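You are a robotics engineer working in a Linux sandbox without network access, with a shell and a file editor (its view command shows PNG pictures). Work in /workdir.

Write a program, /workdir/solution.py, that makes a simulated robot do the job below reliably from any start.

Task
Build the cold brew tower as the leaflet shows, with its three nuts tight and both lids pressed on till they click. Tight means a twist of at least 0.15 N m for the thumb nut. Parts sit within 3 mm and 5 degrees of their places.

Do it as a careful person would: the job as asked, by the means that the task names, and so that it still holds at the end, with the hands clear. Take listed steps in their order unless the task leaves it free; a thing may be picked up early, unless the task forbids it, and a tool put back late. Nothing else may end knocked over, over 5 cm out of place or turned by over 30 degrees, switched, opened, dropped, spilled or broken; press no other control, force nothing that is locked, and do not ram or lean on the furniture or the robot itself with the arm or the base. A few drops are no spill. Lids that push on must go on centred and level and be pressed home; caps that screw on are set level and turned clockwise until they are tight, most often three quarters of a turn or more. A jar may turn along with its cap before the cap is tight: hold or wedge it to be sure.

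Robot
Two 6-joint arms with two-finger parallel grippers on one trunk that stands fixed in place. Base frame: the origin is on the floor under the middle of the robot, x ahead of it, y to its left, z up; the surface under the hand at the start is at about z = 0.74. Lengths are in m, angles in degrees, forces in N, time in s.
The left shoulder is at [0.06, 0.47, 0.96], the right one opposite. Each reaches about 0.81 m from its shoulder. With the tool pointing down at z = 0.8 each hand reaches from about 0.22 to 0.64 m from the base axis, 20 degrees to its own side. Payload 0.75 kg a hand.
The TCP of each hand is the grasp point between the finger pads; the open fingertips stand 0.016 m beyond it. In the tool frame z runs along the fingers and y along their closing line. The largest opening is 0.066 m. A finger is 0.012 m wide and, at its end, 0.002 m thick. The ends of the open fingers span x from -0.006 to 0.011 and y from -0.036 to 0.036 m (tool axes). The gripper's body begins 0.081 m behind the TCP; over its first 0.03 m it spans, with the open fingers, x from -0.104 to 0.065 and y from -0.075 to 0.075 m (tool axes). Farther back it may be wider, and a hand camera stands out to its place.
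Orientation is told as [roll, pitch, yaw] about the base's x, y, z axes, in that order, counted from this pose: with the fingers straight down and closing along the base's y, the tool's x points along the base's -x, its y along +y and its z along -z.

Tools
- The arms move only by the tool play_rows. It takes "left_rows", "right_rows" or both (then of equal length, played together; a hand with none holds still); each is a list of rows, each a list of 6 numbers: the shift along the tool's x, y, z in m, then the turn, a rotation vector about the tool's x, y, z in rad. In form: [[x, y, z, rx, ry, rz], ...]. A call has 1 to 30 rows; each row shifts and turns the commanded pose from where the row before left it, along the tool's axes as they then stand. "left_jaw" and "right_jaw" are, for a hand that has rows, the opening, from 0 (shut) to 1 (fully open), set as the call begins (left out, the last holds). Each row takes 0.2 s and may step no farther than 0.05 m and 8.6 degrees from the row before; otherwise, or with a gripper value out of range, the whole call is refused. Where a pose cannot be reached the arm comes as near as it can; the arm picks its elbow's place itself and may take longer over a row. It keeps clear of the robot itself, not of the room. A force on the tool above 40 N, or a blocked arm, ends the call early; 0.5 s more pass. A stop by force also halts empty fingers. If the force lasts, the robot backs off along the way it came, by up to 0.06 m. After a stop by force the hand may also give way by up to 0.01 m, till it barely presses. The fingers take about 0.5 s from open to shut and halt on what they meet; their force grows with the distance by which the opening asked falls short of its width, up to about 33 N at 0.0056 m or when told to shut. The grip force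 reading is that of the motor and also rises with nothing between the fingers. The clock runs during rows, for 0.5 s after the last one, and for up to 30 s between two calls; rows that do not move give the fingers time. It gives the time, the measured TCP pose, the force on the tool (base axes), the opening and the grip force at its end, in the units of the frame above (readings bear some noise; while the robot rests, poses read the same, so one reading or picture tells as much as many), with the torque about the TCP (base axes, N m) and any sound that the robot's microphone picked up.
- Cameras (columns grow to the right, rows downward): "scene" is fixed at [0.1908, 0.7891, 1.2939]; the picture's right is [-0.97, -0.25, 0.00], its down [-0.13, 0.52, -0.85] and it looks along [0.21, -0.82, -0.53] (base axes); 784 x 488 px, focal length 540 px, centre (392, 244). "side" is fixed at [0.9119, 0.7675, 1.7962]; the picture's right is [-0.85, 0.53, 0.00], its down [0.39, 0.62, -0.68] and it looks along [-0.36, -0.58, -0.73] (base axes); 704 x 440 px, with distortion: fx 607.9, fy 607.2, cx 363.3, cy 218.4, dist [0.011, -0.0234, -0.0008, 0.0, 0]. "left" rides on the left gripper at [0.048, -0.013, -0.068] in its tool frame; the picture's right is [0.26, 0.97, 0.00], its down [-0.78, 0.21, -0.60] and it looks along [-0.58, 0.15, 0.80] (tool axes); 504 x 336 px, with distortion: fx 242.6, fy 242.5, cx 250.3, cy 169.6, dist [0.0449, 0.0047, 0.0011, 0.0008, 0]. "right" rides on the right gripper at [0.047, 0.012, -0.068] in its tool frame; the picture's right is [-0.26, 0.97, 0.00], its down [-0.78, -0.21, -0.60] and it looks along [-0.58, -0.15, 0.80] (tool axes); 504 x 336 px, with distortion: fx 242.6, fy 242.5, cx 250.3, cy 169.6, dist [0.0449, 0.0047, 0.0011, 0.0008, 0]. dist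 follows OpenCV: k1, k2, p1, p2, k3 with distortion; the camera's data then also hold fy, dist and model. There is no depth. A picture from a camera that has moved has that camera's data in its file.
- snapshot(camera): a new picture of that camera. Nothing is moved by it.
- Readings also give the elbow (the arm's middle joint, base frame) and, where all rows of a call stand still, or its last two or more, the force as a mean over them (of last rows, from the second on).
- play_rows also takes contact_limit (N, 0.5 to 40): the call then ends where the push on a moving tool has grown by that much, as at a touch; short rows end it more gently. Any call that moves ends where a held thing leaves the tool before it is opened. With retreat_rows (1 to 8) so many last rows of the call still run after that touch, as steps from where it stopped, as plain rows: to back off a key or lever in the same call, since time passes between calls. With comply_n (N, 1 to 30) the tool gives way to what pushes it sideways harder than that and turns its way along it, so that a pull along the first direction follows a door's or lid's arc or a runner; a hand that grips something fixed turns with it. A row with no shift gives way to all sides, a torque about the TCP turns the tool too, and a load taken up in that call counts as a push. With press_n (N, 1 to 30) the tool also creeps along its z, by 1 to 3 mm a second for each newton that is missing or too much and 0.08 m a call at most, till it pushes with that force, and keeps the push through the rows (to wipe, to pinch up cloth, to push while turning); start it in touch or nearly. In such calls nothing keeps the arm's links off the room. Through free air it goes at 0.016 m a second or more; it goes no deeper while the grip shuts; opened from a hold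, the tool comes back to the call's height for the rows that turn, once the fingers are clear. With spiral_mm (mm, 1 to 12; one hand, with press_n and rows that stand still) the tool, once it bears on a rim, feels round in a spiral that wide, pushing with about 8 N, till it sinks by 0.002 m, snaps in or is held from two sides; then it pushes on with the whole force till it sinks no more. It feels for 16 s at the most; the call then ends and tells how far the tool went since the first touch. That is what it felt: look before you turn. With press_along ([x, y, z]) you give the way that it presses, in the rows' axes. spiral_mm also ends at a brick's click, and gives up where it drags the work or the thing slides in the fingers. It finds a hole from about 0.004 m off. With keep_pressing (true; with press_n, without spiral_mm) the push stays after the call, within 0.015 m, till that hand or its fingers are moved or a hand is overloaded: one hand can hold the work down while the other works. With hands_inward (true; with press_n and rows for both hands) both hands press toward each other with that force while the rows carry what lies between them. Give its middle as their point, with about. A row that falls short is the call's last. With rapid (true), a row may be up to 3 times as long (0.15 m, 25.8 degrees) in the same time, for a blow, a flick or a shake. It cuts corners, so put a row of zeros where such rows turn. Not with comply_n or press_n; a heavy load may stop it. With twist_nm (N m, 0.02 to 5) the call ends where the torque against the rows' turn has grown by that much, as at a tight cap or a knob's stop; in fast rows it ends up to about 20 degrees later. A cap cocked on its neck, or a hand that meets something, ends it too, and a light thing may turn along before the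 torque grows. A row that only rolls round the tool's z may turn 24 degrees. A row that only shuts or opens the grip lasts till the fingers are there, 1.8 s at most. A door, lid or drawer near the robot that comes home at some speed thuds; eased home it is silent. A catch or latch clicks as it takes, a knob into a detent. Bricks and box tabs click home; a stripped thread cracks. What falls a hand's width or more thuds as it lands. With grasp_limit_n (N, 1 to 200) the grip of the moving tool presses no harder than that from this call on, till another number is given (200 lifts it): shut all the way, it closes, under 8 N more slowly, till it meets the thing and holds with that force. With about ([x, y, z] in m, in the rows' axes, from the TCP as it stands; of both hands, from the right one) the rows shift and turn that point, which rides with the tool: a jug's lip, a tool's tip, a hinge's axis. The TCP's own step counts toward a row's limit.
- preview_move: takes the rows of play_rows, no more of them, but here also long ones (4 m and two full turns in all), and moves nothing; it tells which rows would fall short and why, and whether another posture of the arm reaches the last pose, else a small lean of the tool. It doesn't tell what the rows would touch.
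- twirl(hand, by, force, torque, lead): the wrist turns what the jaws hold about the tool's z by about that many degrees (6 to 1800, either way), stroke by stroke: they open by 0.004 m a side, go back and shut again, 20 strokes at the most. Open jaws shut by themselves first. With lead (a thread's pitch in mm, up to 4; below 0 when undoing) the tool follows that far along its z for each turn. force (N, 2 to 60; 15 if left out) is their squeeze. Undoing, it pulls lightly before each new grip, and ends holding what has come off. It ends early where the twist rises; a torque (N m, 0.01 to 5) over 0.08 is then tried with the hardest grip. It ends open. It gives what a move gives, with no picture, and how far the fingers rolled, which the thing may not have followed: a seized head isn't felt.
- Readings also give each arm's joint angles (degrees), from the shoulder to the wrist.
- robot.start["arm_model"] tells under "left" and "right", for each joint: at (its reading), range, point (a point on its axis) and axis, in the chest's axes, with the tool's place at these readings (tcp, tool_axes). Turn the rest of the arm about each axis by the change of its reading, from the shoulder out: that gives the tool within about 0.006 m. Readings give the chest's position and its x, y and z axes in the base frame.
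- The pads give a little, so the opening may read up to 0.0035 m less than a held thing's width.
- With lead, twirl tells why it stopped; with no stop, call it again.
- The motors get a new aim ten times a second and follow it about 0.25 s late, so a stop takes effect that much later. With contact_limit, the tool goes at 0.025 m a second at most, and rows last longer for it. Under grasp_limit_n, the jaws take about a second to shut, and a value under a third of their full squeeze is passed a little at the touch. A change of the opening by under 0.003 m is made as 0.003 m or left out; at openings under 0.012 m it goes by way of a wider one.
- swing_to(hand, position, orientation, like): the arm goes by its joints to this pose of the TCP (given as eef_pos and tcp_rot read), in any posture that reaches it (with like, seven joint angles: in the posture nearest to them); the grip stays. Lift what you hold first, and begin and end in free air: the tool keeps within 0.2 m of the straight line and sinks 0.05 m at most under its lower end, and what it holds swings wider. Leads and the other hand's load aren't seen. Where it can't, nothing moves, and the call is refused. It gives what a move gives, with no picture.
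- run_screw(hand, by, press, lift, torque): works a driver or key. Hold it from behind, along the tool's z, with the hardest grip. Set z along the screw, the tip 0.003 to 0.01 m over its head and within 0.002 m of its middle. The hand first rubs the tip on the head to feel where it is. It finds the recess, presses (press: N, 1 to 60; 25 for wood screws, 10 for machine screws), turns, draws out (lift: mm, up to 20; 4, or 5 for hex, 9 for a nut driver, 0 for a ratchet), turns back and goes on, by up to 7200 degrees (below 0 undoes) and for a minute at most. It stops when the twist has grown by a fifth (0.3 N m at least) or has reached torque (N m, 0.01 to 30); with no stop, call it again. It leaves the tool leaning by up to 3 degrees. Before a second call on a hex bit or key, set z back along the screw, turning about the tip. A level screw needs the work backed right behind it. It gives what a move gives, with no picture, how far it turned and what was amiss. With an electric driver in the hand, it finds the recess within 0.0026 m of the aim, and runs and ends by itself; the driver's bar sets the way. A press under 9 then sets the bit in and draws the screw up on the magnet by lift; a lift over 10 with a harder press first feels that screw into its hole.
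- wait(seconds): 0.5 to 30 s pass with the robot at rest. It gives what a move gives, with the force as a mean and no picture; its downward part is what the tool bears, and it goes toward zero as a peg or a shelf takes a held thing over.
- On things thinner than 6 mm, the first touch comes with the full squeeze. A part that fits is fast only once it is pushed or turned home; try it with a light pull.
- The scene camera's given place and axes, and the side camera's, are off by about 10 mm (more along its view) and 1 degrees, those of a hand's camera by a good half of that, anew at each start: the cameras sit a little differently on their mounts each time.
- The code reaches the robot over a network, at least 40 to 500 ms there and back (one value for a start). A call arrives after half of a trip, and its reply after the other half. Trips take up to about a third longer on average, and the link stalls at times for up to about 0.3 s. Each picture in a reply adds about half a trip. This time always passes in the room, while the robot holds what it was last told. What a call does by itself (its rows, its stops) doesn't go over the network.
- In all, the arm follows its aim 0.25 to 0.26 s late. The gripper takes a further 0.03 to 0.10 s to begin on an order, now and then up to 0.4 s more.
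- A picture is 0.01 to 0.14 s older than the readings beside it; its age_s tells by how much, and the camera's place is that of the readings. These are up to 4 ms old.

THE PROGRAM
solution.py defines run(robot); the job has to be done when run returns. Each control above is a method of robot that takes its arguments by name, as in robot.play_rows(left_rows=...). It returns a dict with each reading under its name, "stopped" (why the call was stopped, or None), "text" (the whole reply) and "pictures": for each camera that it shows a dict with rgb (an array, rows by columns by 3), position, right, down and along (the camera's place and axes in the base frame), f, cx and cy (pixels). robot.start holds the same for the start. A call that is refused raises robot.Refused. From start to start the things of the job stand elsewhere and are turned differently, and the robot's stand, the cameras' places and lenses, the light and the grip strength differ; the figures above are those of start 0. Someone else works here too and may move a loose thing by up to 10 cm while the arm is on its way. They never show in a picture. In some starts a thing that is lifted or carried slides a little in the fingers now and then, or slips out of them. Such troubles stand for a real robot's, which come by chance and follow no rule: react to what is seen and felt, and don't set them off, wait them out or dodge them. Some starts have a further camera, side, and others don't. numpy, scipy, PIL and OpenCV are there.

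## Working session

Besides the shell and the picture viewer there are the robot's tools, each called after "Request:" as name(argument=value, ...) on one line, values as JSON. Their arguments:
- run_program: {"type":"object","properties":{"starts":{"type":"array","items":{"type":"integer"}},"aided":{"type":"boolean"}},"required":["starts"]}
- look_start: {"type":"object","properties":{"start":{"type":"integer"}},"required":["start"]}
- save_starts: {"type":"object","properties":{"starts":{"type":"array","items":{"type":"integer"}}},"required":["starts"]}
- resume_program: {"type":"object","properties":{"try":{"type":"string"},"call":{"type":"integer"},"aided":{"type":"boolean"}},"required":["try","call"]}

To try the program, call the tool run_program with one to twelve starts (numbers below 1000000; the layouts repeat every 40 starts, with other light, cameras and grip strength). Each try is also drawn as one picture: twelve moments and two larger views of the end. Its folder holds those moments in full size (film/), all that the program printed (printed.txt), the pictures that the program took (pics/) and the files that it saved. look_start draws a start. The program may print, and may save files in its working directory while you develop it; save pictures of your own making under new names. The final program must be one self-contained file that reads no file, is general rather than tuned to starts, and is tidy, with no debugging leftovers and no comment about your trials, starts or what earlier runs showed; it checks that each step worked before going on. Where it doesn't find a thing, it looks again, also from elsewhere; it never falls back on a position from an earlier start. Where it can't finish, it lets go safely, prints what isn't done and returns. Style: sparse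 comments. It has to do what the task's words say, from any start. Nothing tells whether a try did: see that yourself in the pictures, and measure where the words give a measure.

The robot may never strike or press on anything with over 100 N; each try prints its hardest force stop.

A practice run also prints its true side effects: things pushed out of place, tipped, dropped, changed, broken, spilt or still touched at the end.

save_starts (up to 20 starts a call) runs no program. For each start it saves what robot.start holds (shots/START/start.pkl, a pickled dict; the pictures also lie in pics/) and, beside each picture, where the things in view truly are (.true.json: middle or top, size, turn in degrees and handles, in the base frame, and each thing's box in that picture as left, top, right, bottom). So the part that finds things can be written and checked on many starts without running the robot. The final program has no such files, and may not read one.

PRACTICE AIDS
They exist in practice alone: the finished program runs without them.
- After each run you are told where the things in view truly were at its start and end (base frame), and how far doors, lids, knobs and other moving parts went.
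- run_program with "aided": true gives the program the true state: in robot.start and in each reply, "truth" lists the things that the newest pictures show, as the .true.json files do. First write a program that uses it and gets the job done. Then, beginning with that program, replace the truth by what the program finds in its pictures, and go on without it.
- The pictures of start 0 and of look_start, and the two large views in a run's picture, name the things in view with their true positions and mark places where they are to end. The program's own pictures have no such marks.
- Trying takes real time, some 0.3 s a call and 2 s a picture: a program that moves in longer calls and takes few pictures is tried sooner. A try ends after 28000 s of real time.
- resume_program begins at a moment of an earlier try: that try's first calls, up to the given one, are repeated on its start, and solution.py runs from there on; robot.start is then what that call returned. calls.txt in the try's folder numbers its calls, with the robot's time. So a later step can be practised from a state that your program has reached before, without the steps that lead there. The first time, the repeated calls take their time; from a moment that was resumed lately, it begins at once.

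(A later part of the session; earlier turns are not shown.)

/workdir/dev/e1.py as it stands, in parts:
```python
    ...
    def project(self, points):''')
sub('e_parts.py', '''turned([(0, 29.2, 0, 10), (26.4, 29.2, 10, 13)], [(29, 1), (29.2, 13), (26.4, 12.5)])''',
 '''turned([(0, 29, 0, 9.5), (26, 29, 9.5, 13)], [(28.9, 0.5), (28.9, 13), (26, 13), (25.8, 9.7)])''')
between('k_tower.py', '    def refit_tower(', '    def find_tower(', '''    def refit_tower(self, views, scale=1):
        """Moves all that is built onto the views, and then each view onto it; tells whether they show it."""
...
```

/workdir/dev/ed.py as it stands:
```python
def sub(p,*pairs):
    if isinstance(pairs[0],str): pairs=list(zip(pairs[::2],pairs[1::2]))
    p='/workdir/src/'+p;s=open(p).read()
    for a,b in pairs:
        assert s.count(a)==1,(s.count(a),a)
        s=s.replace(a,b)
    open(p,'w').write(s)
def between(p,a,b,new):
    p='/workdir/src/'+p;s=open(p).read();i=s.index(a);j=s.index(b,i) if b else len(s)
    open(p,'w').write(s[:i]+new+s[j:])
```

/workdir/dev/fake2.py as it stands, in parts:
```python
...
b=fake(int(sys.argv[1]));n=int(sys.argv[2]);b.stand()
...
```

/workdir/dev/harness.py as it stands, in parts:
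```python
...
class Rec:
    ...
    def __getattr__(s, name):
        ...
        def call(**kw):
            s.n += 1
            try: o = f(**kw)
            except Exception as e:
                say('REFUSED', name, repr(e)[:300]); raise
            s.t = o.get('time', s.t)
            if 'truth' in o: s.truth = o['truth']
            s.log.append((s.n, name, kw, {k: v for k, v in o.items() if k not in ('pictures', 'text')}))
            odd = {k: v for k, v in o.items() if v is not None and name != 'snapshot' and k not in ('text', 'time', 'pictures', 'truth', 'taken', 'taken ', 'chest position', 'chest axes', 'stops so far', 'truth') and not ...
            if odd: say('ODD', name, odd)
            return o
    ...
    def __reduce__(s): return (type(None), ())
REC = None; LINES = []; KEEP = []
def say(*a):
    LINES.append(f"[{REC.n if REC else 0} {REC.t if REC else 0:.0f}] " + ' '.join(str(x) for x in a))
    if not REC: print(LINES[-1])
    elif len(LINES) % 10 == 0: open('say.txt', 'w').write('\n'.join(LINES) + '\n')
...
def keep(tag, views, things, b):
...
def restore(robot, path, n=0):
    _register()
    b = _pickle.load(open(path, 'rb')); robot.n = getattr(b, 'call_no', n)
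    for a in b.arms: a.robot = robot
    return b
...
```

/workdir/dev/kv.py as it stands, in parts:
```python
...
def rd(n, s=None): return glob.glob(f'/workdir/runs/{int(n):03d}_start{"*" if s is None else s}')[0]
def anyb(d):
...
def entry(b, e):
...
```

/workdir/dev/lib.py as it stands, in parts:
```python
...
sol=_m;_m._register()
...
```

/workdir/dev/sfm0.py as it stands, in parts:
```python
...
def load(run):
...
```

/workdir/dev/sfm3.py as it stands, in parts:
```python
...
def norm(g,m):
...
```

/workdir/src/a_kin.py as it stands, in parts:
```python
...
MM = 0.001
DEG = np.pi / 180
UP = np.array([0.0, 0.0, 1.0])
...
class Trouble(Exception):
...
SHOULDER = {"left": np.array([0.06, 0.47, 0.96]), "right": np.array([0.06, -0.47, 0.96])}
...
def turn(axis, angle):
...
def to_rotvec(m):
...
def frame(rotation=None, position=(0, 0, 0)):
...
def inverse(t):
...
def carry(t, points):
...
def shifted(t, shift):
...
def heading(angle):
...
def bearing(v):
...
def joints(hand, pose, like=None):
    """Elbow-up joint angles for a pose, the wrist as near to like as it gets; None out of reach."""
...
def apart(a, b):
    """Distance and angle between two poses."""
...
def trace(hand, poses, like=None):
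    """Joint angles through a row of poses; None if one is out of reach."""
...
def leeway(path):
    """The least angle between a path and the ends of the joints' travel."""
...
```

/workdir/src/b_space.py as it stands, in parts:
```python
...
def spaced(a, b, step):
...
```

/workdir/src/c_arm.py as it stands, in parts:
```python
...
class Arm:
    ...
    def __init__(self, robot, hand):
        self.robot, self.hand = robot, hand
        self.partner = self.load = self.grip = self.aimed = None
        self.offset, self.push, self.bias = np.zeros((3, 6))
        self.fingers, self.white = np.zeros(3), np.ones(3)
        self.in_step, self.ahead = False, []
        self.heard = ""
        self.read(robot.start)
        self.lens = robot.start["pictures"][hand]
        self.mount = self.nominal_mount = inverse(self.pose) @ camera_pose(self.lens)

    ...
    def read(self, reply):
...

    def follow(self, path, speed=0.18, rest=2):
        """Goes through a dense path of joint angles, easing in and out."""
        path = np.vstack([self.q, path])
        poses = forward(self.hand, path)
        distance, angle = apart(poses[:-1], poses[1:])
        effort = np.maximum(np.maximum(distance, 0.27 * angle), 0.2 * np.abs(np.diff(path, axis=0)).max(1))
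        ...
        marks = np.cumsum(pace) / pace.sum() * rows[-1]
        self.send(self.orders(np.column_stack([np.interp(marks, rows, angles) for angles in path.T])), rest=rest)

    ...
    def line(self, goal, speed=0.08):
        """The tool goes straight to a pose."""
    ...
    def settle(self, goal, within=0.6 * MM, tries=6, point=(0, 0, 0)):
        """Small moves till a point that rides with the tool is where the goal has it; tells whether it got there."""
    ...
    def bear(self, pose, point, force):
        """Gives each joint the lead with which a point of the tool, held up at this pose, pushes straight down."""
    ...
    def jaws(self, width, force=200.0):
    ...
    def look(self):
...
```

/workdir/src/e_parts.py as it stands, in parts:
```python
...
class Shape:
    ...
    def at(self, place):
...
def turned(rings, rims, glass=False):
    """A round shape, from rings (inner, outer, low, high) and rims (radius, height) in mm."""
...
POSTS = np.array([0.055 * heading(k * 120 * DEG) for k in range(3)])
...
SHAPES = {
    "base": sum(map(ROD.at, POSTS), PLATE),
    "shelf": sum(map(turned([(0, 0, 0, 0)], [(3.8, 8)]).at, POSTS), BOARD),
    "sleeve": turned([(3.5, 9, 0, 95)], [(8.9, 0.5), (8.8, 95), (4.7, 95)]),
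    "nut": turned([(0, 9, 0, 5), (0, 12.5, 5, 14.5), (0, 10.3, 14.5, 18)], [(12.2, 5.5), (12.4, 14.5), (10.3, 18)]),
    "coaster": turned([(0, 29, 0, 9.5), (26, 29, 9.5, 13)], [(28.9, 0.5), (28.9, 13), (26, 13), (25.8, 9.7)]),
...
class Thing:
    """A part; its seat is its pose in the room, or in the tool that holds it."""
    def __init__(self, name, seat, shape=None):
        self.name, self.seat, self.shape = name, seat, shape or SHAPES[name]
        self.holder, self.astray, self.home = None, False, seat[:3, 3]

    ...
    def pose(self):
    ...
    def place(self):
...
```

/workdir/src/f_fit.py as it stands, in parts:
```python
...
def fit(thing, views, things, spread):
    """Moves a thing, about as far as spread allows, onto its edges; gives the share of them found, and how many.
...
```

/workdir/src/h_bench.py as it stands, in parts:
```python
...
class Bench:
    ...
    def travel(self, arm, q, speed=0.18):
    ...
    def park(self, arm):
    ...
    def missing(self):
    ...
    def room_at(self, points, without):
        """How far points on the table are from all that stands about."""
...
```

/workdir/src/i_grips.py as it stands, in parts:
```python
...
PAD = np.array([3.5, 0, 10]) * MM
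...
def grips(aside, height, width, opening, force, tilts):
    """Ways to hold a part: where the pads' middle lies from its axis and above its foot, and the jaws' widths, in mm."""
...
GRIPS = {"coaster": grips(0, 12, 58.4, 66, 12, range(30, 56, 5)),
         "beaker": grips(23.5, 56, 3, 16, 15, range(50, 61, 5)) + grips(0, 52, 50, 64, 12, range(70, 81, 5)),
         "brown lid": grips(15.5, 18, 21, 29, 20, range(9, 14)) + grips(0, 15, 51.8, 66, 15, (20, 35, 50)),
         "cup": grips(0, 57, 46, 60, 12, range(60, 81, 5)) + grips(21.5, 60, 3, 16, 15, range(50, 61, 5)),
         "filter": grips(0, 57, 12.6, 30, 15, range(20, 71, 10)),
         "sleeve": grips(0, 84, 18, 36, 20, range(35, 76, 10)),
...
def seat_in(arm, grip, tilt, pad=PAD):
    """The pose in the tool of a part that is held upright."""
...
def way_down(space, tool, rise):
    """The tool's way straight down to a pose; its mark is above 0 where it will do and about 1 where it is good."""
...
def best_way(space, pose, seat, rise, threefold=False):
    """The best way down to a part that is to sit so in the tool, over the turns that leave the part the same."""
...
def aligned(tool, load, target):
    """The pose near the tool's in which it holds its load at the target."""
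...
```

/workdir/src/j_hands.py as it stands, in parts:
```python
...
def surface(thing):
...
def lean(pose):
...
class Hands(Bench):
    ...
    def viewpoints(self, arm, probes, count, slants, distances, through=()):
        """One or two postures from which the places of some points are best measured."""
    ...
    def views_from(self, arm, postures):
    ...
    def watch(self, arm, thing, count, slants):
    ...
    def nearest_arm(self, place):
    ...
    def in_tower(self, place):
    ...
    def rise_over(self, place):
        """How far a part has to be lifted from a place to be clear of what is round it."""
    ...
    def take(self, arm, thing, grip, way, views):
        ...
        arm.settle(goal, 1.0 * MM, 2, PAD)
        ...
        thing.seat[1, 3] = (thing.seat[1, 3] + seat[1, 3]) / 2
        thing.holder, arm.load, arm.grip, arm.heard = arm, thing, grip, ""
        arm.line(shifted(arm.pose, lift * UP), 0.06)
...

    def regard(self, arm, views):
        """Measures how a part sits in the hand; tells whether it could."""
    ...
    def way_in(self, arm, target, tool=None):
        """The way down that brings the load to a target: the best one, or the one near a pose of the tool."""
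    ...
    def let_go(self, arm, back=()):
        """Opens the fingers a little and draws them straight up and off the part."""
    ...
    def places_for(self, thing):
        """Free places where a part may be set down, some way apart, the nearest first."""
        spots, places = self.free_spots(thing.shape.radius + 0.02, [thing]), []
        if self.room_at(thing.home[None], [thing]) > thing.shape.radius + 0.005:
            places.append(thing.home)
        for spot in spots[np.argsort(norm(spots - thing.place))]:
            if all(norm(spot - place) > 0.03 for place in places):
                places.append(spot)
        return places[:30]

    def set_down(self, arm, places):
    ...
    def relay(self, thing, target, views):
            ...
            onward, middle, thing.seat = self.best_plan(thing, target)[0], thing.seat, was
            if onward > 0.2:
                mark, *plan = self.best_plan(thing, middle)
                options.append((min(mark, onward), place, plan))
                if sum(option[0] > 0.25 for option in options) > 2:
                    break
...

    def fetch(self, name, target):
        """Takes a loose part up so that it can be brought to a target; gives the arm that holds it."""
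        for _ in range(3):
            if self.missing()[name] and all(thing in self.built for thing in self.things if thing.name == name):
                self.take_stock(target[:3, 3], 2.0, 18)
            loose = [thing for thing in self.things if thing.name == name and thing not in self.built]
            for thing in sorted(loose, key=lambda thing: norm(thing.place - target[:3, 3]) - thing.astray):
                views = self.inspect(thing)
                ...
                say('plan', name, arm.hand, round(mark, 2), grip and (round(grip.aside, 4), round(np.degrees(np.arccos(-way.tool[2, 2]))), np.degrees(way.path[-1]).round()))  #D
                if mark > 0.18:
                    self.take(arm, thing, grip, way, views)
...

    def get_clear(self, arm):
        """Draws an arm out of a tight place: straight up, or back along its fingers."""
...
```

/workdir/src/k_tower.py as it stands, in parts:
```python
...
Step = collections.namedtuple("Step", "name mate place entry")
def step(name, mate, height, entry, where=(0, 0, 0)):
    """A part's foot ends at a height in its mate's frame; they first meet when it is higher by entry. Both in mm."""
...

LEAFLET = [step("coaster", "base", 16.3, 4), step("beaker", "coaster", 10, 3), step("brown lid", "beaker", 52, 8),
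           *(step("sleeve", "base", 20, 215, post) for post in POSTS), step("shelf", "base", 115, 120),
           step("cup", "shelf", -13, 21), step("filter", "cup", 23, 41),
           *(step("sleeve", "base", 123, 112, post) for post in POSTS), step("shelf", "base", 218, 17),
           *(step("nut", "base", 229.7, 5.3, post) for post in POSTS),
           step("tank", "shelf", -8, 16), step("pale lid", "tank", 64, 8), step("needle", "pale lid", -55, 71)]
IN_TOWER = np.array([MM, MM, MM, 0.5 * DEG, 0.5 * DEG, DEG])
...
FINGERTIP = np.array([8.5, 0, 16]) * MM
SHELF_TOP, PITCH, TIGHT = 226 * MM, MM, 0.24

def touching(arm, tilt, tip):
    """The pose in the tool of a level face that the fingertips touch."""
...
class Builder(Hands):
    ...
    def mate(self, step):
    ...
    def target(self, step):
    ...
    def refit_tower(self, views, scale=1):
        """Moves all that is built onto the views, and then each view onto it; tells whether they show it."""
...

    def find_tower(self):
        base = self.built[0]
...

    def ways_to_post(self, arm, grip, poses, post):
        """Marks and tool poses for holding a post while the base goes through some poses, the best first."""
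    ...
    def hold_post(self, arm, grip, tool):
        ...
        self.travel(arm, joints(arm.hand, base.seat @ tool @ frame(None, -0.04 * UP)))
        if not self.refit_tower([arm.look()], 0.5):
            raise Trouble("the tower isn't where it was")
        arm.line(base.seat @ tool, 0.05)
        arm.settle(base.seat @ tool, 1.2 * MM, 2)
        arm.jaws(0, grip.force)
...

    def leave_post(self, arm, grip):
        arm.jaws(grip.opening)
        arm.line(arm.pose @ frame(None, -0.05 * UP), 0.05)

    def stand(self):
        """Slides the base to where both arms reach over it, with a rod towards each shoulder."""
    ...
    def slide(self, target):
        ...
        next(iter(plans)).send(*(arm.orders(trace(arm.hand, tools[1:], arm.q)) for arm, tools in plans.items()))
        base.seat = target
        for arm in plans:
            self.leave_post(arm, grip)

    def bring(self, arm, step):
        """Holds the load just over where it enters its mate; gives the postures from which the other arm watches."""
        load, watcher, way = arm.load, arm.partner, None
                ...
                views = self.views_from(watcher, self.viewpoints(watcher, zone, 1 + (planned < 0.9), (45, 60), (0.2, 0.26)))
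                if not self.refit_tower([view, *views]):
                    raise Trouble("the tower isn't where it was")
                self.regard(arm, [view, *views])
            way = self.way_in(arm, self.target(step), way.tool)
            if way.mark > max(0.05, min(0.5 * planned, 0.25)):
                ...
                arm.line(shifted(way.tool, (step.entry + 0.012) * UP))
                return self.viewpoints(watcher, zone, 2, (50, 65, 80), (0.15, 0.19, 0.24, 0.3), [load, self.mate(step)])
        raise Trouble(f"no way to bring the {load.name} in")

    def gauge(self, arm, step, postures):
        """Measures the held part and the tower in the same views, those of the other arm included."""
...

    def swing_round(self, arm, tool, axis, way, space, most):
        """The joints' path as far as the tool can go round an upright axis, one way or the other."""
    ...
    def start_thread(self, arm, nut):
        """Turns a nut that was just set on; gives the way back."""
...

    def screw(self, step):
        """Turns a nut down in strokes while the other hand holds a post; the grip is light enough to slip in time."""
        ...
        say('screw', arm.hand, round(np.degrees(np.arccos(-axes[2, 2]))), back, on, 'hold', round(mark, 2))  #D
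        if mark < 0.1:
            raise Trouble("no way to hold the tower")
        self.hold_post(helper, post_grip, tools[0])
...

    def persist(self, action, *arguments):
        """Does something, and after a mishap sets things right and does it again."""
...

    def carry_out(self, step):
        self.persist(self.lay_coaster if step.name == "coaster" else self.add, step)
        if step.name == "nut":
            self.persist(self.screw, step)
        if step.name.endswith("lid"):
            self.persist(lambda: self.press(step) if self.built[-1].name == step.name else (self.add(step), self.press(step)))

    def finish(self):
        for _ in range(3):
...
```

```bash
cd /workdir/dev; cat > co3.py <<'E'
from kv import *
sol.say=lambda *a:None; sol.keep=lambda *a:None
only=sys.argv[1:]
for s in (0,2,4,6,8,9,10,12):
    d=rd(21,s); b=anyb(d); K=pickle.load(open(d+'/keep.pkl','rb')); L=open(d+'/say.txt').read().split('\n'); seen=0
    for e in [e for e in K if e[1]=='check']:
        name=e[3][0][0]
        if only and name not in only: continue
        if name=='brown lid':
            seen+=1
            if seen>2: continue
        V,T,O=entry(b,e); part,mate=T
        b.things=T+O; base=[t for t in b.things if t.name=='base'][0]
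        b.built=[base]+sorted([t for t in b.things if t is not base and t is not part and not t.holder and norm(t.place[:2]-base.place[:2])<.07],key=lambda t:t.place[2])
        st=min((x for x in LEAFLET if x.name==name),key=lambda x:norm(carry(mate.pose,x.place)-part.place))
        ok=b.refit_tower(V); tg=mate.pose@frame(None,st.place); part.seat=tg
        share,count=fit(part,V,b.things,IN_TOWER*[2,2,2,4,4,1]); off=inverse(tg)@part.pose
        print(s,len(V),ok,L[e[0]-1].split('CHECK')[1],'->',f'{share:.2f} {(off[:3,3]*1000).round(1)} {np.degrees(lean(off)):.1f}')
E
OMP_NUM_THREADS=1 python3 co3.py
```

```text
0 2 True  coaster 0.64 139 [-0.16 -0.82 -1.51] [0.   3.35] -> 0.62 [ 0.1  0.4 -1.4] 1.6
0 4 True  coaster 0.61 253 [-0.07 -0.76 -2.17] [0.01 3.29] -> 0.59 [-0.2  0.4 -1.3] 1.5
2 2 True  coaster 0.62 141 [ 3.37 -2.02  0.16] [-1.79  0.12] -> 0.57 [ 2.1 -3.2  1.6] 4.2
2 4 True  coaster 0.58 256 [ 1.74 -2.82 -0.55] [0.41 1.54] -> 0.58 [ 2.1 -3.2  1.5] 4.3
4 2 True  coaster 0.67 152 [-1.57  0.09 -1.82] [0.29 2.93] -> 0.71 [-1.1  1.1 -0.7] 0.1
4 2 True  beaker 0.42 189 [ 1.36  1.26 -0.71] [0.92 1.13] -> 0.42 [ 1.4  1.  -0.9] 1.2
4 2 True  brown lid 0.9 208 [1.09 1.53 0.29] [-0.33  0.49] -> 0.89 [1.3 0.7 0.5] 0.7
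4 2 True  brown lid 0.8 203 [ 0.87  0.86 -0.56] [ 0.29 -1.14] -> 0.70 [ 0.7  0.9 -0.9] 0.8
4 2 True  sleeve 0.83 152 [ 0.45 -1.54  1.59] [-0.14  0.23] -> 0.90 [ 0.3 -0.7  0.8] 0.2
4 2 True  sleeve 0.76 97 [-0.01  0.9   0.46] [-1.1   0.24] -> 0.80 [-0.8 -0.  -0.3] 0.4
4 2 True  sleeve 0.94 161 [-0.99 -0.3  -0.23] [0.08 0.04] -> 0.98 [-0.5 -0.6  0.5] 0.1
4 2 True  shelf 0.74 312 [-1.25 -1.02 -0.11] [-0.16 -0.12] -> 0.89 [-1.  -1.4  0.4] 0.2
4 2 True  cup 0.42 184 [-0.56  2.44  1.32] [2.43 0.25] -> 0.56 [0.4 1.8 1.1] 0.5
4 2 True  filter 0.8 128 [ 1.19 -0.47 -1.33] [0.1  0.49] -> 0.78 [ 1.1 -0.4 -1.7] 0.5
4 2 True  sleeve 0.82 137 [-0.52 -0.5   0.22] [0.1  0.21] -> 0.79 [-0.6 -0.5  0.4] 0.2
4 2 True  sleeve 0.93 137 [-0.84 -0.8   0.46] [0.08 0.29] -> 0.94 [-0.7 -1.   0.1] 0.1
4 2 True  sleeve 0.93 138 [-0.73  0.08 -0.33] [0.07 0.2 ] -> 0.91 [-0.7 -0.1 -0.3] 0.2
4 2 True  shelf 0.84 369 [-0.33 -0.08  0.57] [ 0.16 -0.01] -> 0.75 [ 0.4 -0.2  0.7] 0.3
4 2 True  nut 0.73 75 [-1.04  1.84  0.6 ] [0.29 0.4 ] -> 0.84 [-0.3  1.   0.8] 0.7
4 2 True  nut 0.79 87 [0.68 0.42 0.7 ] [-0.25  0.33] -> 0.82 [1.  0.6 0.8] 0.3
6 2 True  coaster 0.6 118 [ 0.13 -0.79 -1.99] [-1.01  3.01] -> 0.67 [ 0.5  0.3 -0.6] 0.2
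6 4 True  coaster 0.63 245 [ 1.43  0.39 -2.27] [-1.4   3.04] -> 0.66 [ 0.4  0.5 -0.6] 0.2
8 2 True  coaster 0.58 128 [ 0.98  1.16 -1.09] [-1.25 -2.1 ] -> 0.57 [-0.2 -0.4 -0.6] 0.3
8 2 True  beaker 0.42 240 [-1.05  1.18 -1.08] [-0.78  0.15] -> 0.48 [-1.9  1.9 -1.1] 0.6
8 2 True  brown lid 0.82 200 [ 0.28 -1.79  0.14] [ 0.76 -0.62] -> 0.78 [-0.  -1.8  0.1] 0.8
8 2 True  brown lid 0.84 191 [ 0.6  -1.62 -0.04] [-0.31  0.15] -> 0.81 [ 0.7 -1.6  0. ] 0.4
9 2 True  coaster 0.56 125 [ 0.97  1.28 -1.56] [-0.73 -3.49] -> 0.57 [ 0.8 -0.4 -0.7] 0.2
9 4 True  coaster 0.62 244 [ 0.73 -0.51 -1.58] [-1.62  2.65] -> 0.59 [ 0.8 -0.4 -0.7] 0.2
10 2 True  coaster 0.6 121 [ 0.8  -0.09 -2.25] [0.24 0.93] -> 0.55 [ 0.8 -0.7 -1.3] 1.6
10 2 True  beaker 0.42 209 [-0.16  0.86 -0.39] [0.77 1.16] -> 0.44 [-0.3  0.6 -0.8] 1.4
10 2 True  brown lid 0.63 125 [-0.92 -2.73  0.55] [0.79 0.85] -> 0.86 [-0.8 -2.6  0.6] 1.1
10 2 True  brown lid 0.57 148 [ 1.34 -0.99  0.63] [-0.07  1.17] -> 0.76 [-1.1 -3.8 -1. ] 0.6
10 2 True  sleeve 0.9 144 [-0.05  1.62 -1.01] [ 0.03 -0.72] -> 0.91 [-0.1  0.8  0.1] 0.3
10 2 True  sleeve 0.83 115 [-0.14 -0.65  0.73] [0.07 0.08] -> 0.87 [ 0.1 -0.8  0.1] 0.1
10 2 True  sleeve 0.85 154 [ 0.99 -0.85  0.44] [-0.48  0.42] -> 0.95 [0.3 0.2 0.8] 0.3
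10 2 True  shelf 0.67 264 [ 1.08 -1.15  2.78] [0.77 0.1 ] -> 0.84 [ 0.6 -0.4  0.7] 0.6
10 2 True  cup 0.41 172 [-1.24 -0.52  0.26] [ 0.11 -0.96] -> 0.58 [ 0.1 -0.8  0.4] 0.7
10 2 True  filter 0.8 106 [ 1.04 -0.79 -0.57] [-0.13 -0.42] -> 0.77 [ 1.5 -0.9 -1. ] 0.6
10 2 True  sleeve 0.94 148 [ 0.55 -0.65 -0.69] [-0.39  0.  ] -> 0.97 [ 0.6 -1.2 -0.2] 0.2
12 2 True  coaster 0.59 129 [ 0.44 -1.02 -1.51] [0.06 1.92] -> 0.58 [ 0.7 -0.5 -0.6] 0.3
12 2 True  beaker 0.39 199 [-0.4   2.62 -3.22] [-0.24  1.95] -> 0.41 [ 0.7  2.1 -0.8] 1.1
12 2 True  brown lid 0.81 170 [ 0.09 -1.17  0.41] [-0.34  1.31] -> 0.77 [-0.2 -1.2  0.7] 1.0
12 2 True  brown lid 0.77 199 [ 0.19 -1.61 -0.88] [-0.02  1.15] -> 0.81 [-0.2 -1.7 -1. ] 0.5
12 2 True  sleeve 0.83 147 [-0.56  0.3   2.16] [ 0.04 -0.16] -> 0.96 [-0.4 -0.5  0.9] 0.1
12 2 True  sleeve 0.69 97 [0.8  1.07 1.19] [-0.01  0.01] -> 0.92 [0.5 0.4 0.6] 0.2
12 2 True  sleeve 0.84 143 [ 0.02 -0.33  1.75] [ 0.02 -0.07] -> 0.91 [ 0.  -0.9  0.7] 0.2
12 2 True  shelf 0.87 345 [ 0.29 -0.65  1.39] [ 0.21 -0.14] -> 0.74 [ 1.3 -0.1  1.1] 0.1
12 2 True  cup 0.44 169 [-1.2  -0.8   0.04] [ 0.47 -2.2 ] -> 0.63 [-0.9 -2.1  0.9] 0.1
12 2 True  filter 0.85 111 [-0.67  0.71 -0.88] [-0.72 -0.29] -> 0.85 [-0.8  1.4 -0.3] 0.9
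12 2 True  sleeve 0.85 143 [-0.84  1.53  1.99] [-0.21  0.17] -> 0.95 [-0.1  1.1  1.9] 0.3
12 2 True  sleeve 0.9 109 [0.9  1.47 0.34] [0.09 0.07] -> 0.92 [ 0.3  1.1 -0.2] 0.6
12 2 True  sleeve 0.74 129 [-0.46  2.15  1.78] [ 0.01 -0.  ] -> 0.93 [-0.4  1.3  0.2] 0.1
12 2 True  shelf 0.8 332 [ 1.69 -0.5  -0.33] [-0.25  0.18] -> 0.80 [ 1.2  0.3 -1.2] 0.3
12 2 True  nut 0.72 71 [ 0.82 -1.92  0.45] [0.97 0.35] -> 0.77 [ 1.  -2.3  0.5] 0.7
```

```bash
cd /workdir/dev; cat > e2.py <<'E'
from ed import *
sub('c_arm.py',
 'self.partner = self.load = self.grip = self.aimed = None', 'self.partner = self.load = self.grip = self.aimed = self.way_out = None',
 'def follow(self, path, speed=0.18, rest=2):', 'def follow(self, path, speed=0.18, **options):',
 'for angles in path.T])), rest=rest)', 'for angles in path.T])), **options)')
sub('e_parts.py', 'self.holder, self.astray, self.home = None, False, seat[:3, 3]', 'self.holder, self.astray = None, False')
sub('j_hands.py',
 'thing.holder, arm.load, arm.grip, arm.heard = arm, thing, grip, ""', 'thing.holder, arm.load, arm.grip = arm, thing, grip',
 '''        if self.room_at(thing.home[None], [thing]) > thing.shape.radius + 0.005:
            places.append(thing.home)
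''', '',
 'return places[:30]', 'return places[:16]',
 '''        if mark < 0.1:
            raise Trouble(f"no grip for the {thing.name}")''', '''        if mark < 0.25:
            raise Trouble(f"no grip for the {thing.name}")''',
 'if onward > 0.2:', 'if onward > 0.25:',
 'option[0] > 0.25 for option in options) > 2', 'option[0] > 0.4 for option in options) > 1',
 'if mark > 0.18:', 'if mark > 0.25:',
 '''            loose = [thing for thing in self.things if thing.name == name and thing not in self.built]
''', '''            loose = self.loose(name)
''',
 '''            if self.missing()[name] and all(thing in self.built for thing in self.things if thing.name == name):''', '''            if not self.loose(name):''',
 '''    def fetch(self''', '''    def loose(self, name):
        return [thing for thing in self.things if thing.name == name and thing not in self.built]

    def fetch(self''')
between('j_hands.py', '    def get_clear(', None, '''    def back_out(self, arm):
        """Leaves a place that was entered from the side."""
        if arm.way_out is not None:
            arm.line(arm.way_out, 0.05)
            arm.way_out = None

    def get_clear(self, arm):
        """Draws an arm out of a tight place, and up as far as it must or can."""
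        arm.ahead, arm.bias = [], np.zeros(6)
        self.back_out(arm)
        pose, path = arm.pose, [arm.q]
        low = arm.load.place if arm.load else pose[:3, 3] - 0.016 * UP
        for height in np.arange(0.005, self.rise_over(low) if self.in_tower(low) else 0.86 - pose[2, 3], 0.005):
            q = joints(arm.hand, shifted(pose, height * UP), path[-1])
            if q is None or leeway(q) < min(leeway(path[0]), 0) - DEG:
                break
            path.append(q)
        if len(path) > 1:
            arm.follow(path[1:], 0.05)
''')
sub('k_tower.py',
 'step("beaker", "coaster", 10, 3)', 'step("beaker", "coaster", 9.3, 3.7)',
 'step("cup", "shelf", -13, 21)', 'step("cup", "shelf", -12.3, 20.3)',
 'step("nut", "base", 229.7, 5.3, post)', 'step("nut", "base", 231.5, 3.5, post)',
 'SHELF_TOP, PITCH, TIGHT = 226 * MM, MM, 0.24', 'ROD_TIP = turned([(0, 3, 190, 235)], [(2.3, 235)])\nNUT_TRAVEL, PITCH, TIGHT = 5.5 * MM, MM, 0.22',
 '''        if not self.refit_tower([arm.look()], 0.5):
            raise Trouble("the tower isn't where it was")
        arm.line(base.seat @ tool, 0.05)
''', '''        self.confirm_tower([arm.look()])
        arm.way_out = base.seat @ tool @ frame(None, -0.05 * UP)
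        arm.line(base.seat @ tool, 0.05)
''',
 '''        arm.line(arm.pose @ frame(None, -0.05 * UP), 0.05)
''', '''        self.back_out(arm)
''',
 '''        base.seat = target
        for arm in plans:
''', '''        base.seat = target
        for arm in plans:
''',
 '''    def find_tower(self):''', '''    def confirm_tower(self, views):
        if not self.refit_tower(views):
            raise Trouble("the tower isn't where it was")

    def find_tower(self):''',
 '''                if not self.refit_tower([view, *views]):
                    raise Trouble("the tower isn't where it was")
                self.regard(arm, [view, *views])
''', '''                self.confirm_tower([view, *views])
''',
 '''                return self.viewpoints(watcher, zone, 2, (50, 65, 80), (0.15, 0.19, 0.24, 0.3), [load, self.mate(step)])''',
 '''                return zone''',
 '''gives the postures from which the other arm watches."""''', '''gives points round that entry."""''')
# way out is kept relative to the tool, since a held post may move
sub('k_tower.py', 'arm.way_out = base.seat @ tool @ frame(None, -0.05 * UP)', 'arm.way_out = -0.05 * UP')
sub('j_hands.py', 'arm.line(arm.way_out, 0.05)', 'arm.line(arm.pose @ frame(None, arm.way_out), 0.05)')
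between('k_tower.py', '    def gauge(', '    def swing_round(', '''    def fit_mate(self, step, views):
        mate, others = self.mate(step), self.things
        was = mate.place  #D
        if step.mate == "base" and step.name != "coaster":
            tips = [ROD_TIP.at(post) for post in POSTS if step.name == "shelf" or norm((post - step.place)[:2]) < MM]
            others, mate = set(others) - {mate}, Thing("rods", mate.seat, sum(tips[1:], tips[0]))
        share, count = fit(mate, views, others, np.array([MM, MM, 0.6 * MM, 0, 0, 0]))
        say('mate', round(share, 2), count, (mate.place - was) * 1000)  #D
        self.mate(step).seat = mate.seat

    def gauge(self, arm, step, postures):
        """Measures the load against its mate in the other arm's views, and shifts the tower to where this arm would meet it."""
        load, views, own = arm.load, self.views_from(arm.partner, postures), arm.look()
        if not self.regard(arm, [own]) and not self.regard(arm, [own, *views]):
            raise Trouble(f"the {step.name} can't be made out in the hand")
        self.confirm_tower([own, *views])
        self.fit_mate(step, views or [own])
        seat, foot = load.seat, load.place
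        share, count = fit(load, views, self.things, np.repeat([1.5 * MM, DEG], 3))
        keep('gauge', views + [own], [arm.load, self.mate(step)], self)  #D
        say('against', round(share, 2), count, (load.place - foot) * 1000, np.degrees(to_rotvec(load.seat[:3, :3] @ seat[:3, :3].T)))  #D
        if share < (0.25 if load.shape.glass else 0.4):
            load.seat = seat
        miss = foot - load.place if views else foot - carry(own.tools[arm.hand], seat[:3, 3])
        load.seat = frame(load.seat[:3, :3], seat[:3, 3])
        for part in self.built:
            part.seat = shifted(part.seat, miss)

    def astray_by(self, part, step):
        """How far a part is beside and above its place, and how much it leans."""
        off = inverse(self.target(step)) @ part.pose
        return norm(off[:2, 3]), off[2, 3], lean(off)

    def snapped(self):
        return any("snap" in arm.heard for arm in self.arms)

    def insert(self, arm, step):
        """Feels the held part into its mate; whenever it stands on the rim, it is measured afresh and aimed a little aside."""
        load, watcher, zone = arm.load, arm.partner, None
        depth, inside = max(step.entry - 0.007, -1.5 * MM), max(step.entry - 4 * MM, step.entry / 2) + 0.02 * (step.entry == 0)
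        for attempt in range(20):
            if zone is None or attempt % 4 == 0:
                zone = self.bring(arm, step) if zone is None else zone
                postures = self.viewpoints(watcher, zone, 2, (50, 65, 80), (0.15, 0.19, 0.24, 0.3), [load, self.mate(step)])
            self.gauge(arm, step, postures)
            way = self.way_in(arm, self.target(step), arm.pose)
            say('off', (load.place - self.target(step)[:3, 3]) * 1000, round(np.degrees(apart(arm.pose, way.tool)[1]), 1), round(way.mark, 2))  #D
            if way.mark < 0.02:
                self.get_clear(arm)
                zone = None
                continue
            tool = shifted(way.tool, np.clip(0.2 * (attempt - 2), 0, 1.2) * MM * heading(2.4 * attempt))
            if apart(arm.pose, tool)[1] > 2 * DEG:
                arm.line(shifted(tool, (step.entry + 0.008) * UP), 0.04)
            arm.settle(shifted(tool, (step.entry + 0.004) * UP), 0.5 * MM, 6, load.seat[:3, 3])
            was = load.place - self.target(step)[:3, 3]  #D
            arm.line(shifted(tool, depth * UP), 0.025)
            say('probed', was * 1000, (load.place - self.target(step)[:3, 3] - step.entry * UP) * 1000, arm.force)  #D
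            if self.astray_by(load, step)[1] < inside + 2 * MM:
                self.gauge(arm, step, sorted(postures, key=lambda q: np.abs(q - watcher.q).max())[:1 + (step.entry < 0.006)])
            beside, above, slant = self.astray_by(load, step)
            say('in?', np.array([beside * 1000, (above - step.entry) * 1000, np.degrees(slant)]))  #D
            if beside < 4 * MM and above < inside and slant < 3.5 * DEG or self.snapped():
                return
            arm.line(shifted(tool, (step.entry + 0.01) * UP), 0.04)
        raise Trouble(f"the {step.name} doesn't go in")

    def lower(self, arm, step):
        """Lowers the load in stages, and eases it where it sticks."""
        load = arm.load
        for _ in range(3):
            goal = aligned(arm.pose, load, self.target(step))
            for height in spaced(max(self.astray_by(load, step)[1], -MM), -1.5 * MM, 0.04)[1:]:
                arm.line(shifted(goal, height * UP), 0.04)
                say('lower', round(height * 1000), (load.place - self.target(step)[:3, 3] - height * UP) * 1000, arm.force)  #D
                if self.astray_by(load, step)[1] > height + 7 * MM:
                    break
            if self.astray_by(load, step)[1] < 6 * MM or self.snapped():
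                return
            arm.line(shifted(arm.pose, 3 * MM * UP), 0.025)
            self.gauge(arm, step, self.viewpoints(arm.partner, surface(load), 2, (50, 65, 80), (0.19, 0.24, 0.3), [load]))

    def sits(self, arm, part, step, play=3 * MM):
        """Looks whether a part that was let go is in its place."""
        slants, views = (20, 40, 55) if part.name == "filter" else (45, 60, 75), []
        part.astray, tower = False, self.built
        for watcher, count in ((arm.partner, 1), (arm, 1), (arm, 2)):
            views += self.watch(watcher, part, count, slants)
            if watcher is arm:
                self.confirm_tower(views)
                part.seat = self.target(step)
                share, count = fit(part, views, self.things, IN_TOWER * [2, 2, 2, 4, 4, 1])
                beside, above, slant = self.astray_by(part, step)
                off = inverse(self.target(step)) @ part.pose; say('CHECK', part.name, round(share, 2), count, off[:3, 3] * 1000, np.degrees(off[:2, 2])); keep('check', views, [part, self.mate(step)], self)  #D
                seen = share > (0.28 if part.shape.glass else 0.45)
                if seen and beside < (3.3 if step.name == "coaster" else 4.5) * MM and above < play and slant < 3 * DEG:
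                    shift = (part.place - self.target(step)[:3, 3]) * [1, 1, 0]
                    part.seat = shifted(self.target(step), shift * min(1, 1.5 * MM / (beside + 1e-9)))
                    return True
        part.astray = not seen
        return False

    def placed(self, step):
        """The part of a step, if it already sits in its place."""
        for part in self.loose(step.name):
            if self.astray_by(part, step)[0] < 0.012 and (self.sits(self.nearest_arm(part.place), part, step) or self.snapped()):
                return part

    def add(self, step):
        part = self.placed(step)
        if not part:
            arm = self.fetch(step.name, self.target(step))
            part = arm.load
            self.insert(arm, step)
            self.lower(arm, step)
            self.let_go(arm, self.start_thread(arm, part) if step.name == "nut" else ())
            if not self.sits(arm, part, step):
                raise Trouble(f"the {part.name} isn't in its place")
        self.built.append(part)

    def pushes(self, step):
        """The ways to push the coaster home between two rods: mark, arm, direction from the base, first and last pose."""
        base = self.built[0]
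        for arm, tilt, gap in itertools.product(self.arms, np.radians([45, 52]), np.radians([60, 180, 300])):
            seat = touching(arm, tilt, np.array([-2, 0, 16]) * MM) @ frame(None, [0.025, 0, -0.014])
            end = frame(turn(2, gap + np.pi), step.place) @ inverse(seat)
            start, space = shifted(end, 0.063 * heading(gap)), self.space(arm, self.loose("coaster"), width=0.016, other=False)
            mark = min(way_down(space, base.pose @ end, 0).mark, way_down(space, base.pose @ start, 0.07).mark)
            yield mark, arm, heading(gap), start, end

    def push(self, arm, start, end):
        base = self.built[0]
        self.park(arm.partner)
        arm.jaws(0.016)
        self.travel(arm, joints(arm.hand, shifted(base.pose @ start, 0.05 * UP)))
        self.confirm_tower([arm.look()])
        arm.line(base.pose @ start)
        arm.settle(base.pose @ start, 0.8 * MM, 3)
        arm.way_out = (inverse(end) @ start)[:3, 3]
        arm.line(base.pose @ end, 0.025)
        self.back_out(arm)
        arm.line(shifted(arm.pose, 0.05 * UP))

    def lay_coaster(self, step):
        """The open hand doesn't pass between the rods, so the coaster is set on the plate and pushed into its recess."""
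        self.stand()
        coaster = next((part for part in self.loose("coaster") if not part.astray and self.astray_by(part, step)[0] < 0.065), None)
        if not coaster:
            side = max(self.pushes(step), key=lambda push: push[0] + 0.3 * (push[1] is self.right))[2]
            beside = Step("coaster", "base", 0.048 * side + 0.02 * UP, 0)
            arm = self.fetch("coaster", self.target(beside))
            coaster = arm.load
            self.insert(arm, beside)
            self.let_go(arm)
        for _ in range(3):
            off = carry(inverse(self.target(step)), coaster.place)
            _, arm, _, start, end = max(self.pushes(step), key=lambda push: (
                push[0] > 0.25, round(push[2] @ off, 6), push[0] + 0.3 * (push[1] is self.right)))
            self.push(arm, start, end)
            coaster.seat = self.target(step)
            if self.sits(arm, coaster, step):
                return self.built.append(coaster)
            if coaster.astray:
                break
        raise Trouble("the coaster isn't in its place")

    def press(self, step):
        """Presses a lid home with the fingertips, harder and harder till it snaps."""
        lid, ways = self.built[-1], []
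        top = lid.pose @ frame(None, lid.shape.height * UP)
        for arm, tilt in itertools.product(self.arms, np.radians([0, 9, 11, 13, 20, 30, 45, 60])):
            space = self.space(arm, [lid], width=0.022, other=False)
            way = best_way(space, top, touching(arm, tilt, FINGERTIP), self.rise_over(top[:3, 3]))
            ways.append((min(way.mark, 0.5) + 0.5 * np.cos(tilt) + 0.05 * way.mark, way, arm))
        _, way, arm = max(ways, key=lambda entry: entry[0])
        say('press', arm.hand, round(way.mark, 2), round(np.degrees(np.arccos(-way.tool[2, 2]))))  #D
        self.park(arm.partner)
        arm.jaws(0.022)
        self.travel(arm, way.path[0])
        arm.line(shifted(way.tool, 0.008 * UP))
        arm.settle(shifted(way.tool, 0.005 * UP), 0.8 * MM, 4)
        for force in range(3, 37, 3):
            arm.bear(shifted(way.tool, -MM * UP), FINGERTIP + arm.fingers, force)
            say('force', force, (carry(arm.pose, FINGERTIP) - carry(way.tool, FINGERTIP)) * 1000, arm.force, arm.heard)  #D
            if self.snapped() or norm(arm.force) > 34:
                break
        arm.line(shifted(way.tool, 0.01 * UP), 0.03)
        self.get_clear(arm)

    def close(self, step):
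        self.add(step)
        try:
            if not self.snapped():
                self.press(step)
        finally:
            lid = self.built.pop()
        if not self.snapped():
            raise Trouble(f"the {lid.name} doesn't snap on")
        self.built.append(lid)

''')
between('k_tower.py', '    def screw(', '    def persist(', '''    def stroke_for(self, nut):
        """The arm that can turn a nut farthest, and its tool's poses through a stroke, as seen from the nut."""
        options = []
        for arm, tilt in itertools.product(self.arms, np.radians([0, 4, 8, 12, 16, 22, 30, 40])):
            tool = frame(turn(2, bearing(nut.place - SHOULDER[arm.hand]))) @ inverse(seat_in(arm, GRIPS["nut"][0], tilt))
            space = self.space(arm, self.built, width=0.04, other=False)
            back, on = (5 * len(self.swing_round(arm, shifted(tool, nut.place), nut.place, way, space, 105)) - 10 for way in (1, -1))
            angles = np.radians(np.arange(back, -on - 1, -5))
            options.append((back + on - 3 * tilt / DEG if min(back, on) >= 0 else -999, arm,
                            frame(turn(2, angles), np.outer(angles - back * DEG, UP) * PITCH / (2 * np.pi)) @ tool))
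        mark, arm, stroke = max(options, key=lambda option: option[0])
        if len(stroke) < 8:
            raise Trouble("no way to turn the nut")
        return arm, stroke

    def twist(self, arm, nut, stroke):
        """One stroke with the hardest grip; tells whether it was ended by the nut's resistance."""
        arm.settle(shifted(stroke[0], nut.place), 0.8 * MM, 2, PAD)
        arm.jaws(0)
        if abs(arm.width - GRIPS["nut"][0].width) > 4 * MM:
            raise Trouble("the nut wasn't caught")
        stopped = False
        try:
            arm.follow(trace(arm.hand, shifted(stroke, nut.place - 0.5 * MM * UP), arm.q), 0.2, rest=0, twist_nm=TIGHT)
        except Halted as halt:
            stopped = "torque" in str(halt) or "twist" in str(halt)
            if "force" in str(halt) and not stopped:
                raise
        say('turn', round(np.degrees(apart(arm.pose, stroke[0])[1])), 'of', 5 * len(stroke) - 5, stopped, 'h', round((nut.place[2] - self.built[0].place[2]) * 1000, 1), 'tz', round(-arm.torque @ arm.pose[:3, 2], 3), round(arm.width * 1000, 1), arm.force, arm.heard)  #D
        arm.jaws(0.04)
        return stopped

    def screw(self, step):
        """Turns a nut down in strokes, while the other hand holds a post, till it resists twice running."""
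        nut, base, grip = self.built[-1], self.built[0], grips(0, 70, 18, 36, 15, range(55, 81, 5))[0]
        arm, stroke = self.stroke_for(nut)
        helper, middle, stops = arm.partner, len(stroke) // 2, 0

        def swing_to(index):
            here = np.argmin([apart(arm.pose, pose)[1] for pose in stroke])
            arm.follow(trace(arm.hand, shifted(stroke[spaced(here, index, 1).round().astype(int)], nut.place), arm.q), 0.2)

        self.park(arm)
        posts = [post for post in POSTS if norm((post - step.place)[:2]) > 0.01]
        mark, tools = max((self.ways_to_post(helper, grip, base.seat[None], post) for post in posts), key=lambda way: way[0])
        say('screw', arm.hand, round(np.degrees(np.arccos(-stroke[0][2, 2]))), 5 * len(stroke), 'hold', round(mark, 2))  #D
        if mark < 0.1:
            raise Trouble("no way to hold the tower")
        self.hold_post(helper, grip, tools[0])
        arm.jaws(0.04)
        self.travel(arm, joints(arm.hand, shifted(stroke[middle], nut.place + 0.03 * UP)))
        self.confirm_tower([arm.look()])
        arm.line(shifted(stroke[middle], nut.place), 0.04)
        for _ in range(2 + 9 * 72 // len(stroke)):
            swing_to(0)
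            share, count = fit(nut, [arm.look()], self.things, np.array([1.5 * MM, 1.5 * MM, 1.5 * MM, 0, 0, 0]))
            if share < 0.4:
                raise Trouble("the nut can't be made out")
            stops = (stops + 1) * self.twist(arm, nut, stroke)
            if stops == 2:
                break
        swing_to(middle)
        self.get_clear(arm)
        self.leave_post(helper, grip)
        if not self.sits(arm, nut, step._replace(place=step.place - NUT_TRAVEL * UP), 2 * MM) or stops < 2:
            raise Trouble("the nut doesn't get tight")

    def recover(self):
        """Frees and empties the hands."""
        self.unseen = []
        for arm in self.arms:
            if not arm.load and arm.width < 0.03:
                arm.jaws(arm.width + 0.016)
            self.get_clear(arm)
        for arm in self.arms:
            if not arm.load:
                self.park(arm)
        for arm in self.arms:
            if arm.load:
                self.regard(arm, [arm.look()])
                self.set_down(arm, self.places_for(arm.load))

''')
between('k_tower.py', '    def carry_out(', '    def finish(', '''    def carry_out(self, step):
        for arm in self.arms:
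            arm.heard = ""
        self.persist({"coaster": self.lay_coaster, "brown lid": self.close, "pale lid": self.close}.get(step.name, self.add), step)
        if step.name == "nut":
            self.persist(self.screw, step)

''')
sub('k_tower.py', "part.astray, tower = False, self.built", "part.astray = False")
sub('../dev/harness.py', '''    if not REC: print(LINES[-1])''', '''    if REC and a and a[0] == 'TROUBLE' and sum(' TROUBLE ' in l for l in LINES) > MAX_TROUBLE or REC and _time.time() - T0 > MAX_REAL and a[0] != 'real' and not str(a[0]).startswith('Traceback'): raise KeyboardInterrupt('dev cap')
    if not REC: print(LINES[-1])''',
 'REC = None; LINES', 'MAX_TROUBLE, MAX_REAL, T0 = 4, 8000, _time.time()\nREC = None; LINES',
 '''f"[{REC.n if REC else 0} {REC.t if REC else 0:.0f}] "''', '''f"[{REC.n if REC else 0} {REC.t if REC else 0:.0f} {_time.time() - T0:.0f}] "''',
 '''for a in b.arms: a.robot = robot''', '''for a in b.arms: a.robot = robot; a.__dict__.setdefault('way_out', None)
    for t in b.things: t.shape = SHAPES[t.name]''',
 '''if odd: say('ODD', name, odd)''', '''if odd: say('ODD', name, str(odd)[:260])''')
E
python3 e2.py; cat fake1.py fake2.py; grep -n "home" ../src/*.py
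```

```text
from fake0 import *
class Fake1(Fake):
    turns=0
    def play_rows(s,**kw):
        for h in SHOULDER:
            if h+'_jaw' in kw:
                s.w[h]=kw[h+'_jaw']*.066 or s.next
                s.turns=s.turns+1 if kw.get('grasp_limit_n')==10 else s.turns
        return super().play_rows(**kw)
    def reply(s):
        o=super().reply();o['heard']='snap'
        for h in SHOULDER: o[h+'_wrist_torque']=[0,0,.07+(.5 if s.turns%5==4 else 0)]
        return o
def fake(s):
    f=Fake1(s);f.next=.006;R=sol.REC=sol.Rec(f);b=sol.restore(R,f'/workdir/dev/b{s}.pkl')
    for t in b.things: t.astray,t.home=False,t.place
    for a in b.arms: f.q[a.hand]=a.reading-lag(a.hand,a.reading)[0]
    f.snapshot=lambda camera:{'pictures':{camera:dict(f.start['pictures'][camera],position=[9,9,9])}}
    sol.fit=lambda *a,**k:(.8,200);sol.likeness=lambda *a,**k:1.;sol.keep=lambda *a:0;sol.save=lambda *a:0
    l0=sol.lag;sol.lag=lambda h,q:(l0(h,q)[0],0*l0(h,q)[1])
    t0=sol.Hands.take;h0=sol.Builder.hold_post
    def take(self,arm,thing,grip,*a): f.next=grip.width;return t0(self,arm,thing,grip,*a)
    def hold(self,arm,grip,*a): f.next=grip.width;h0(self,arm,grip,*a);f.next=.024 if grip.width>.01 else .006;f.turns=0
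    sol.Hands.take=take;sol.Builder.hold_post=hold
    def say(*a):
        if a[0] in SHOW: print(f'[{R.n} {f.t:.0f} {time.process_time():.0f}]',*a,flush=True)
    sol.say=say
    return b
SHOW=('plan','slide','stand','press','TROUBLE','screw','relay','start thread','set down')
if __name__=='__main__':
    b=fake(int(sys.argv[1]))
    for st in LEAFLET: b.carry_out(st)
    b.finish()
from fake1 import *
b=fake(int(sys.argv[1]));n=int(sys.argv[2]);b.stand()
for st in LEAFLET[:n]:
    t=[t for t in b.things if t.name==st.name and t not in b.built][0];t.seat=b.target(st);b.built.append(t)
for st in LEAFLET[n:]: b.carry_out(st)
b.finish()
../src/k_tower.py:290:        """The ways to push the coaster home between two rods: mark, arm, direction from the base, first and last pose."""
../src/k_tower.py:336:        """Presses a lid home with the fingertips, harder and harder till it snaps."""
```

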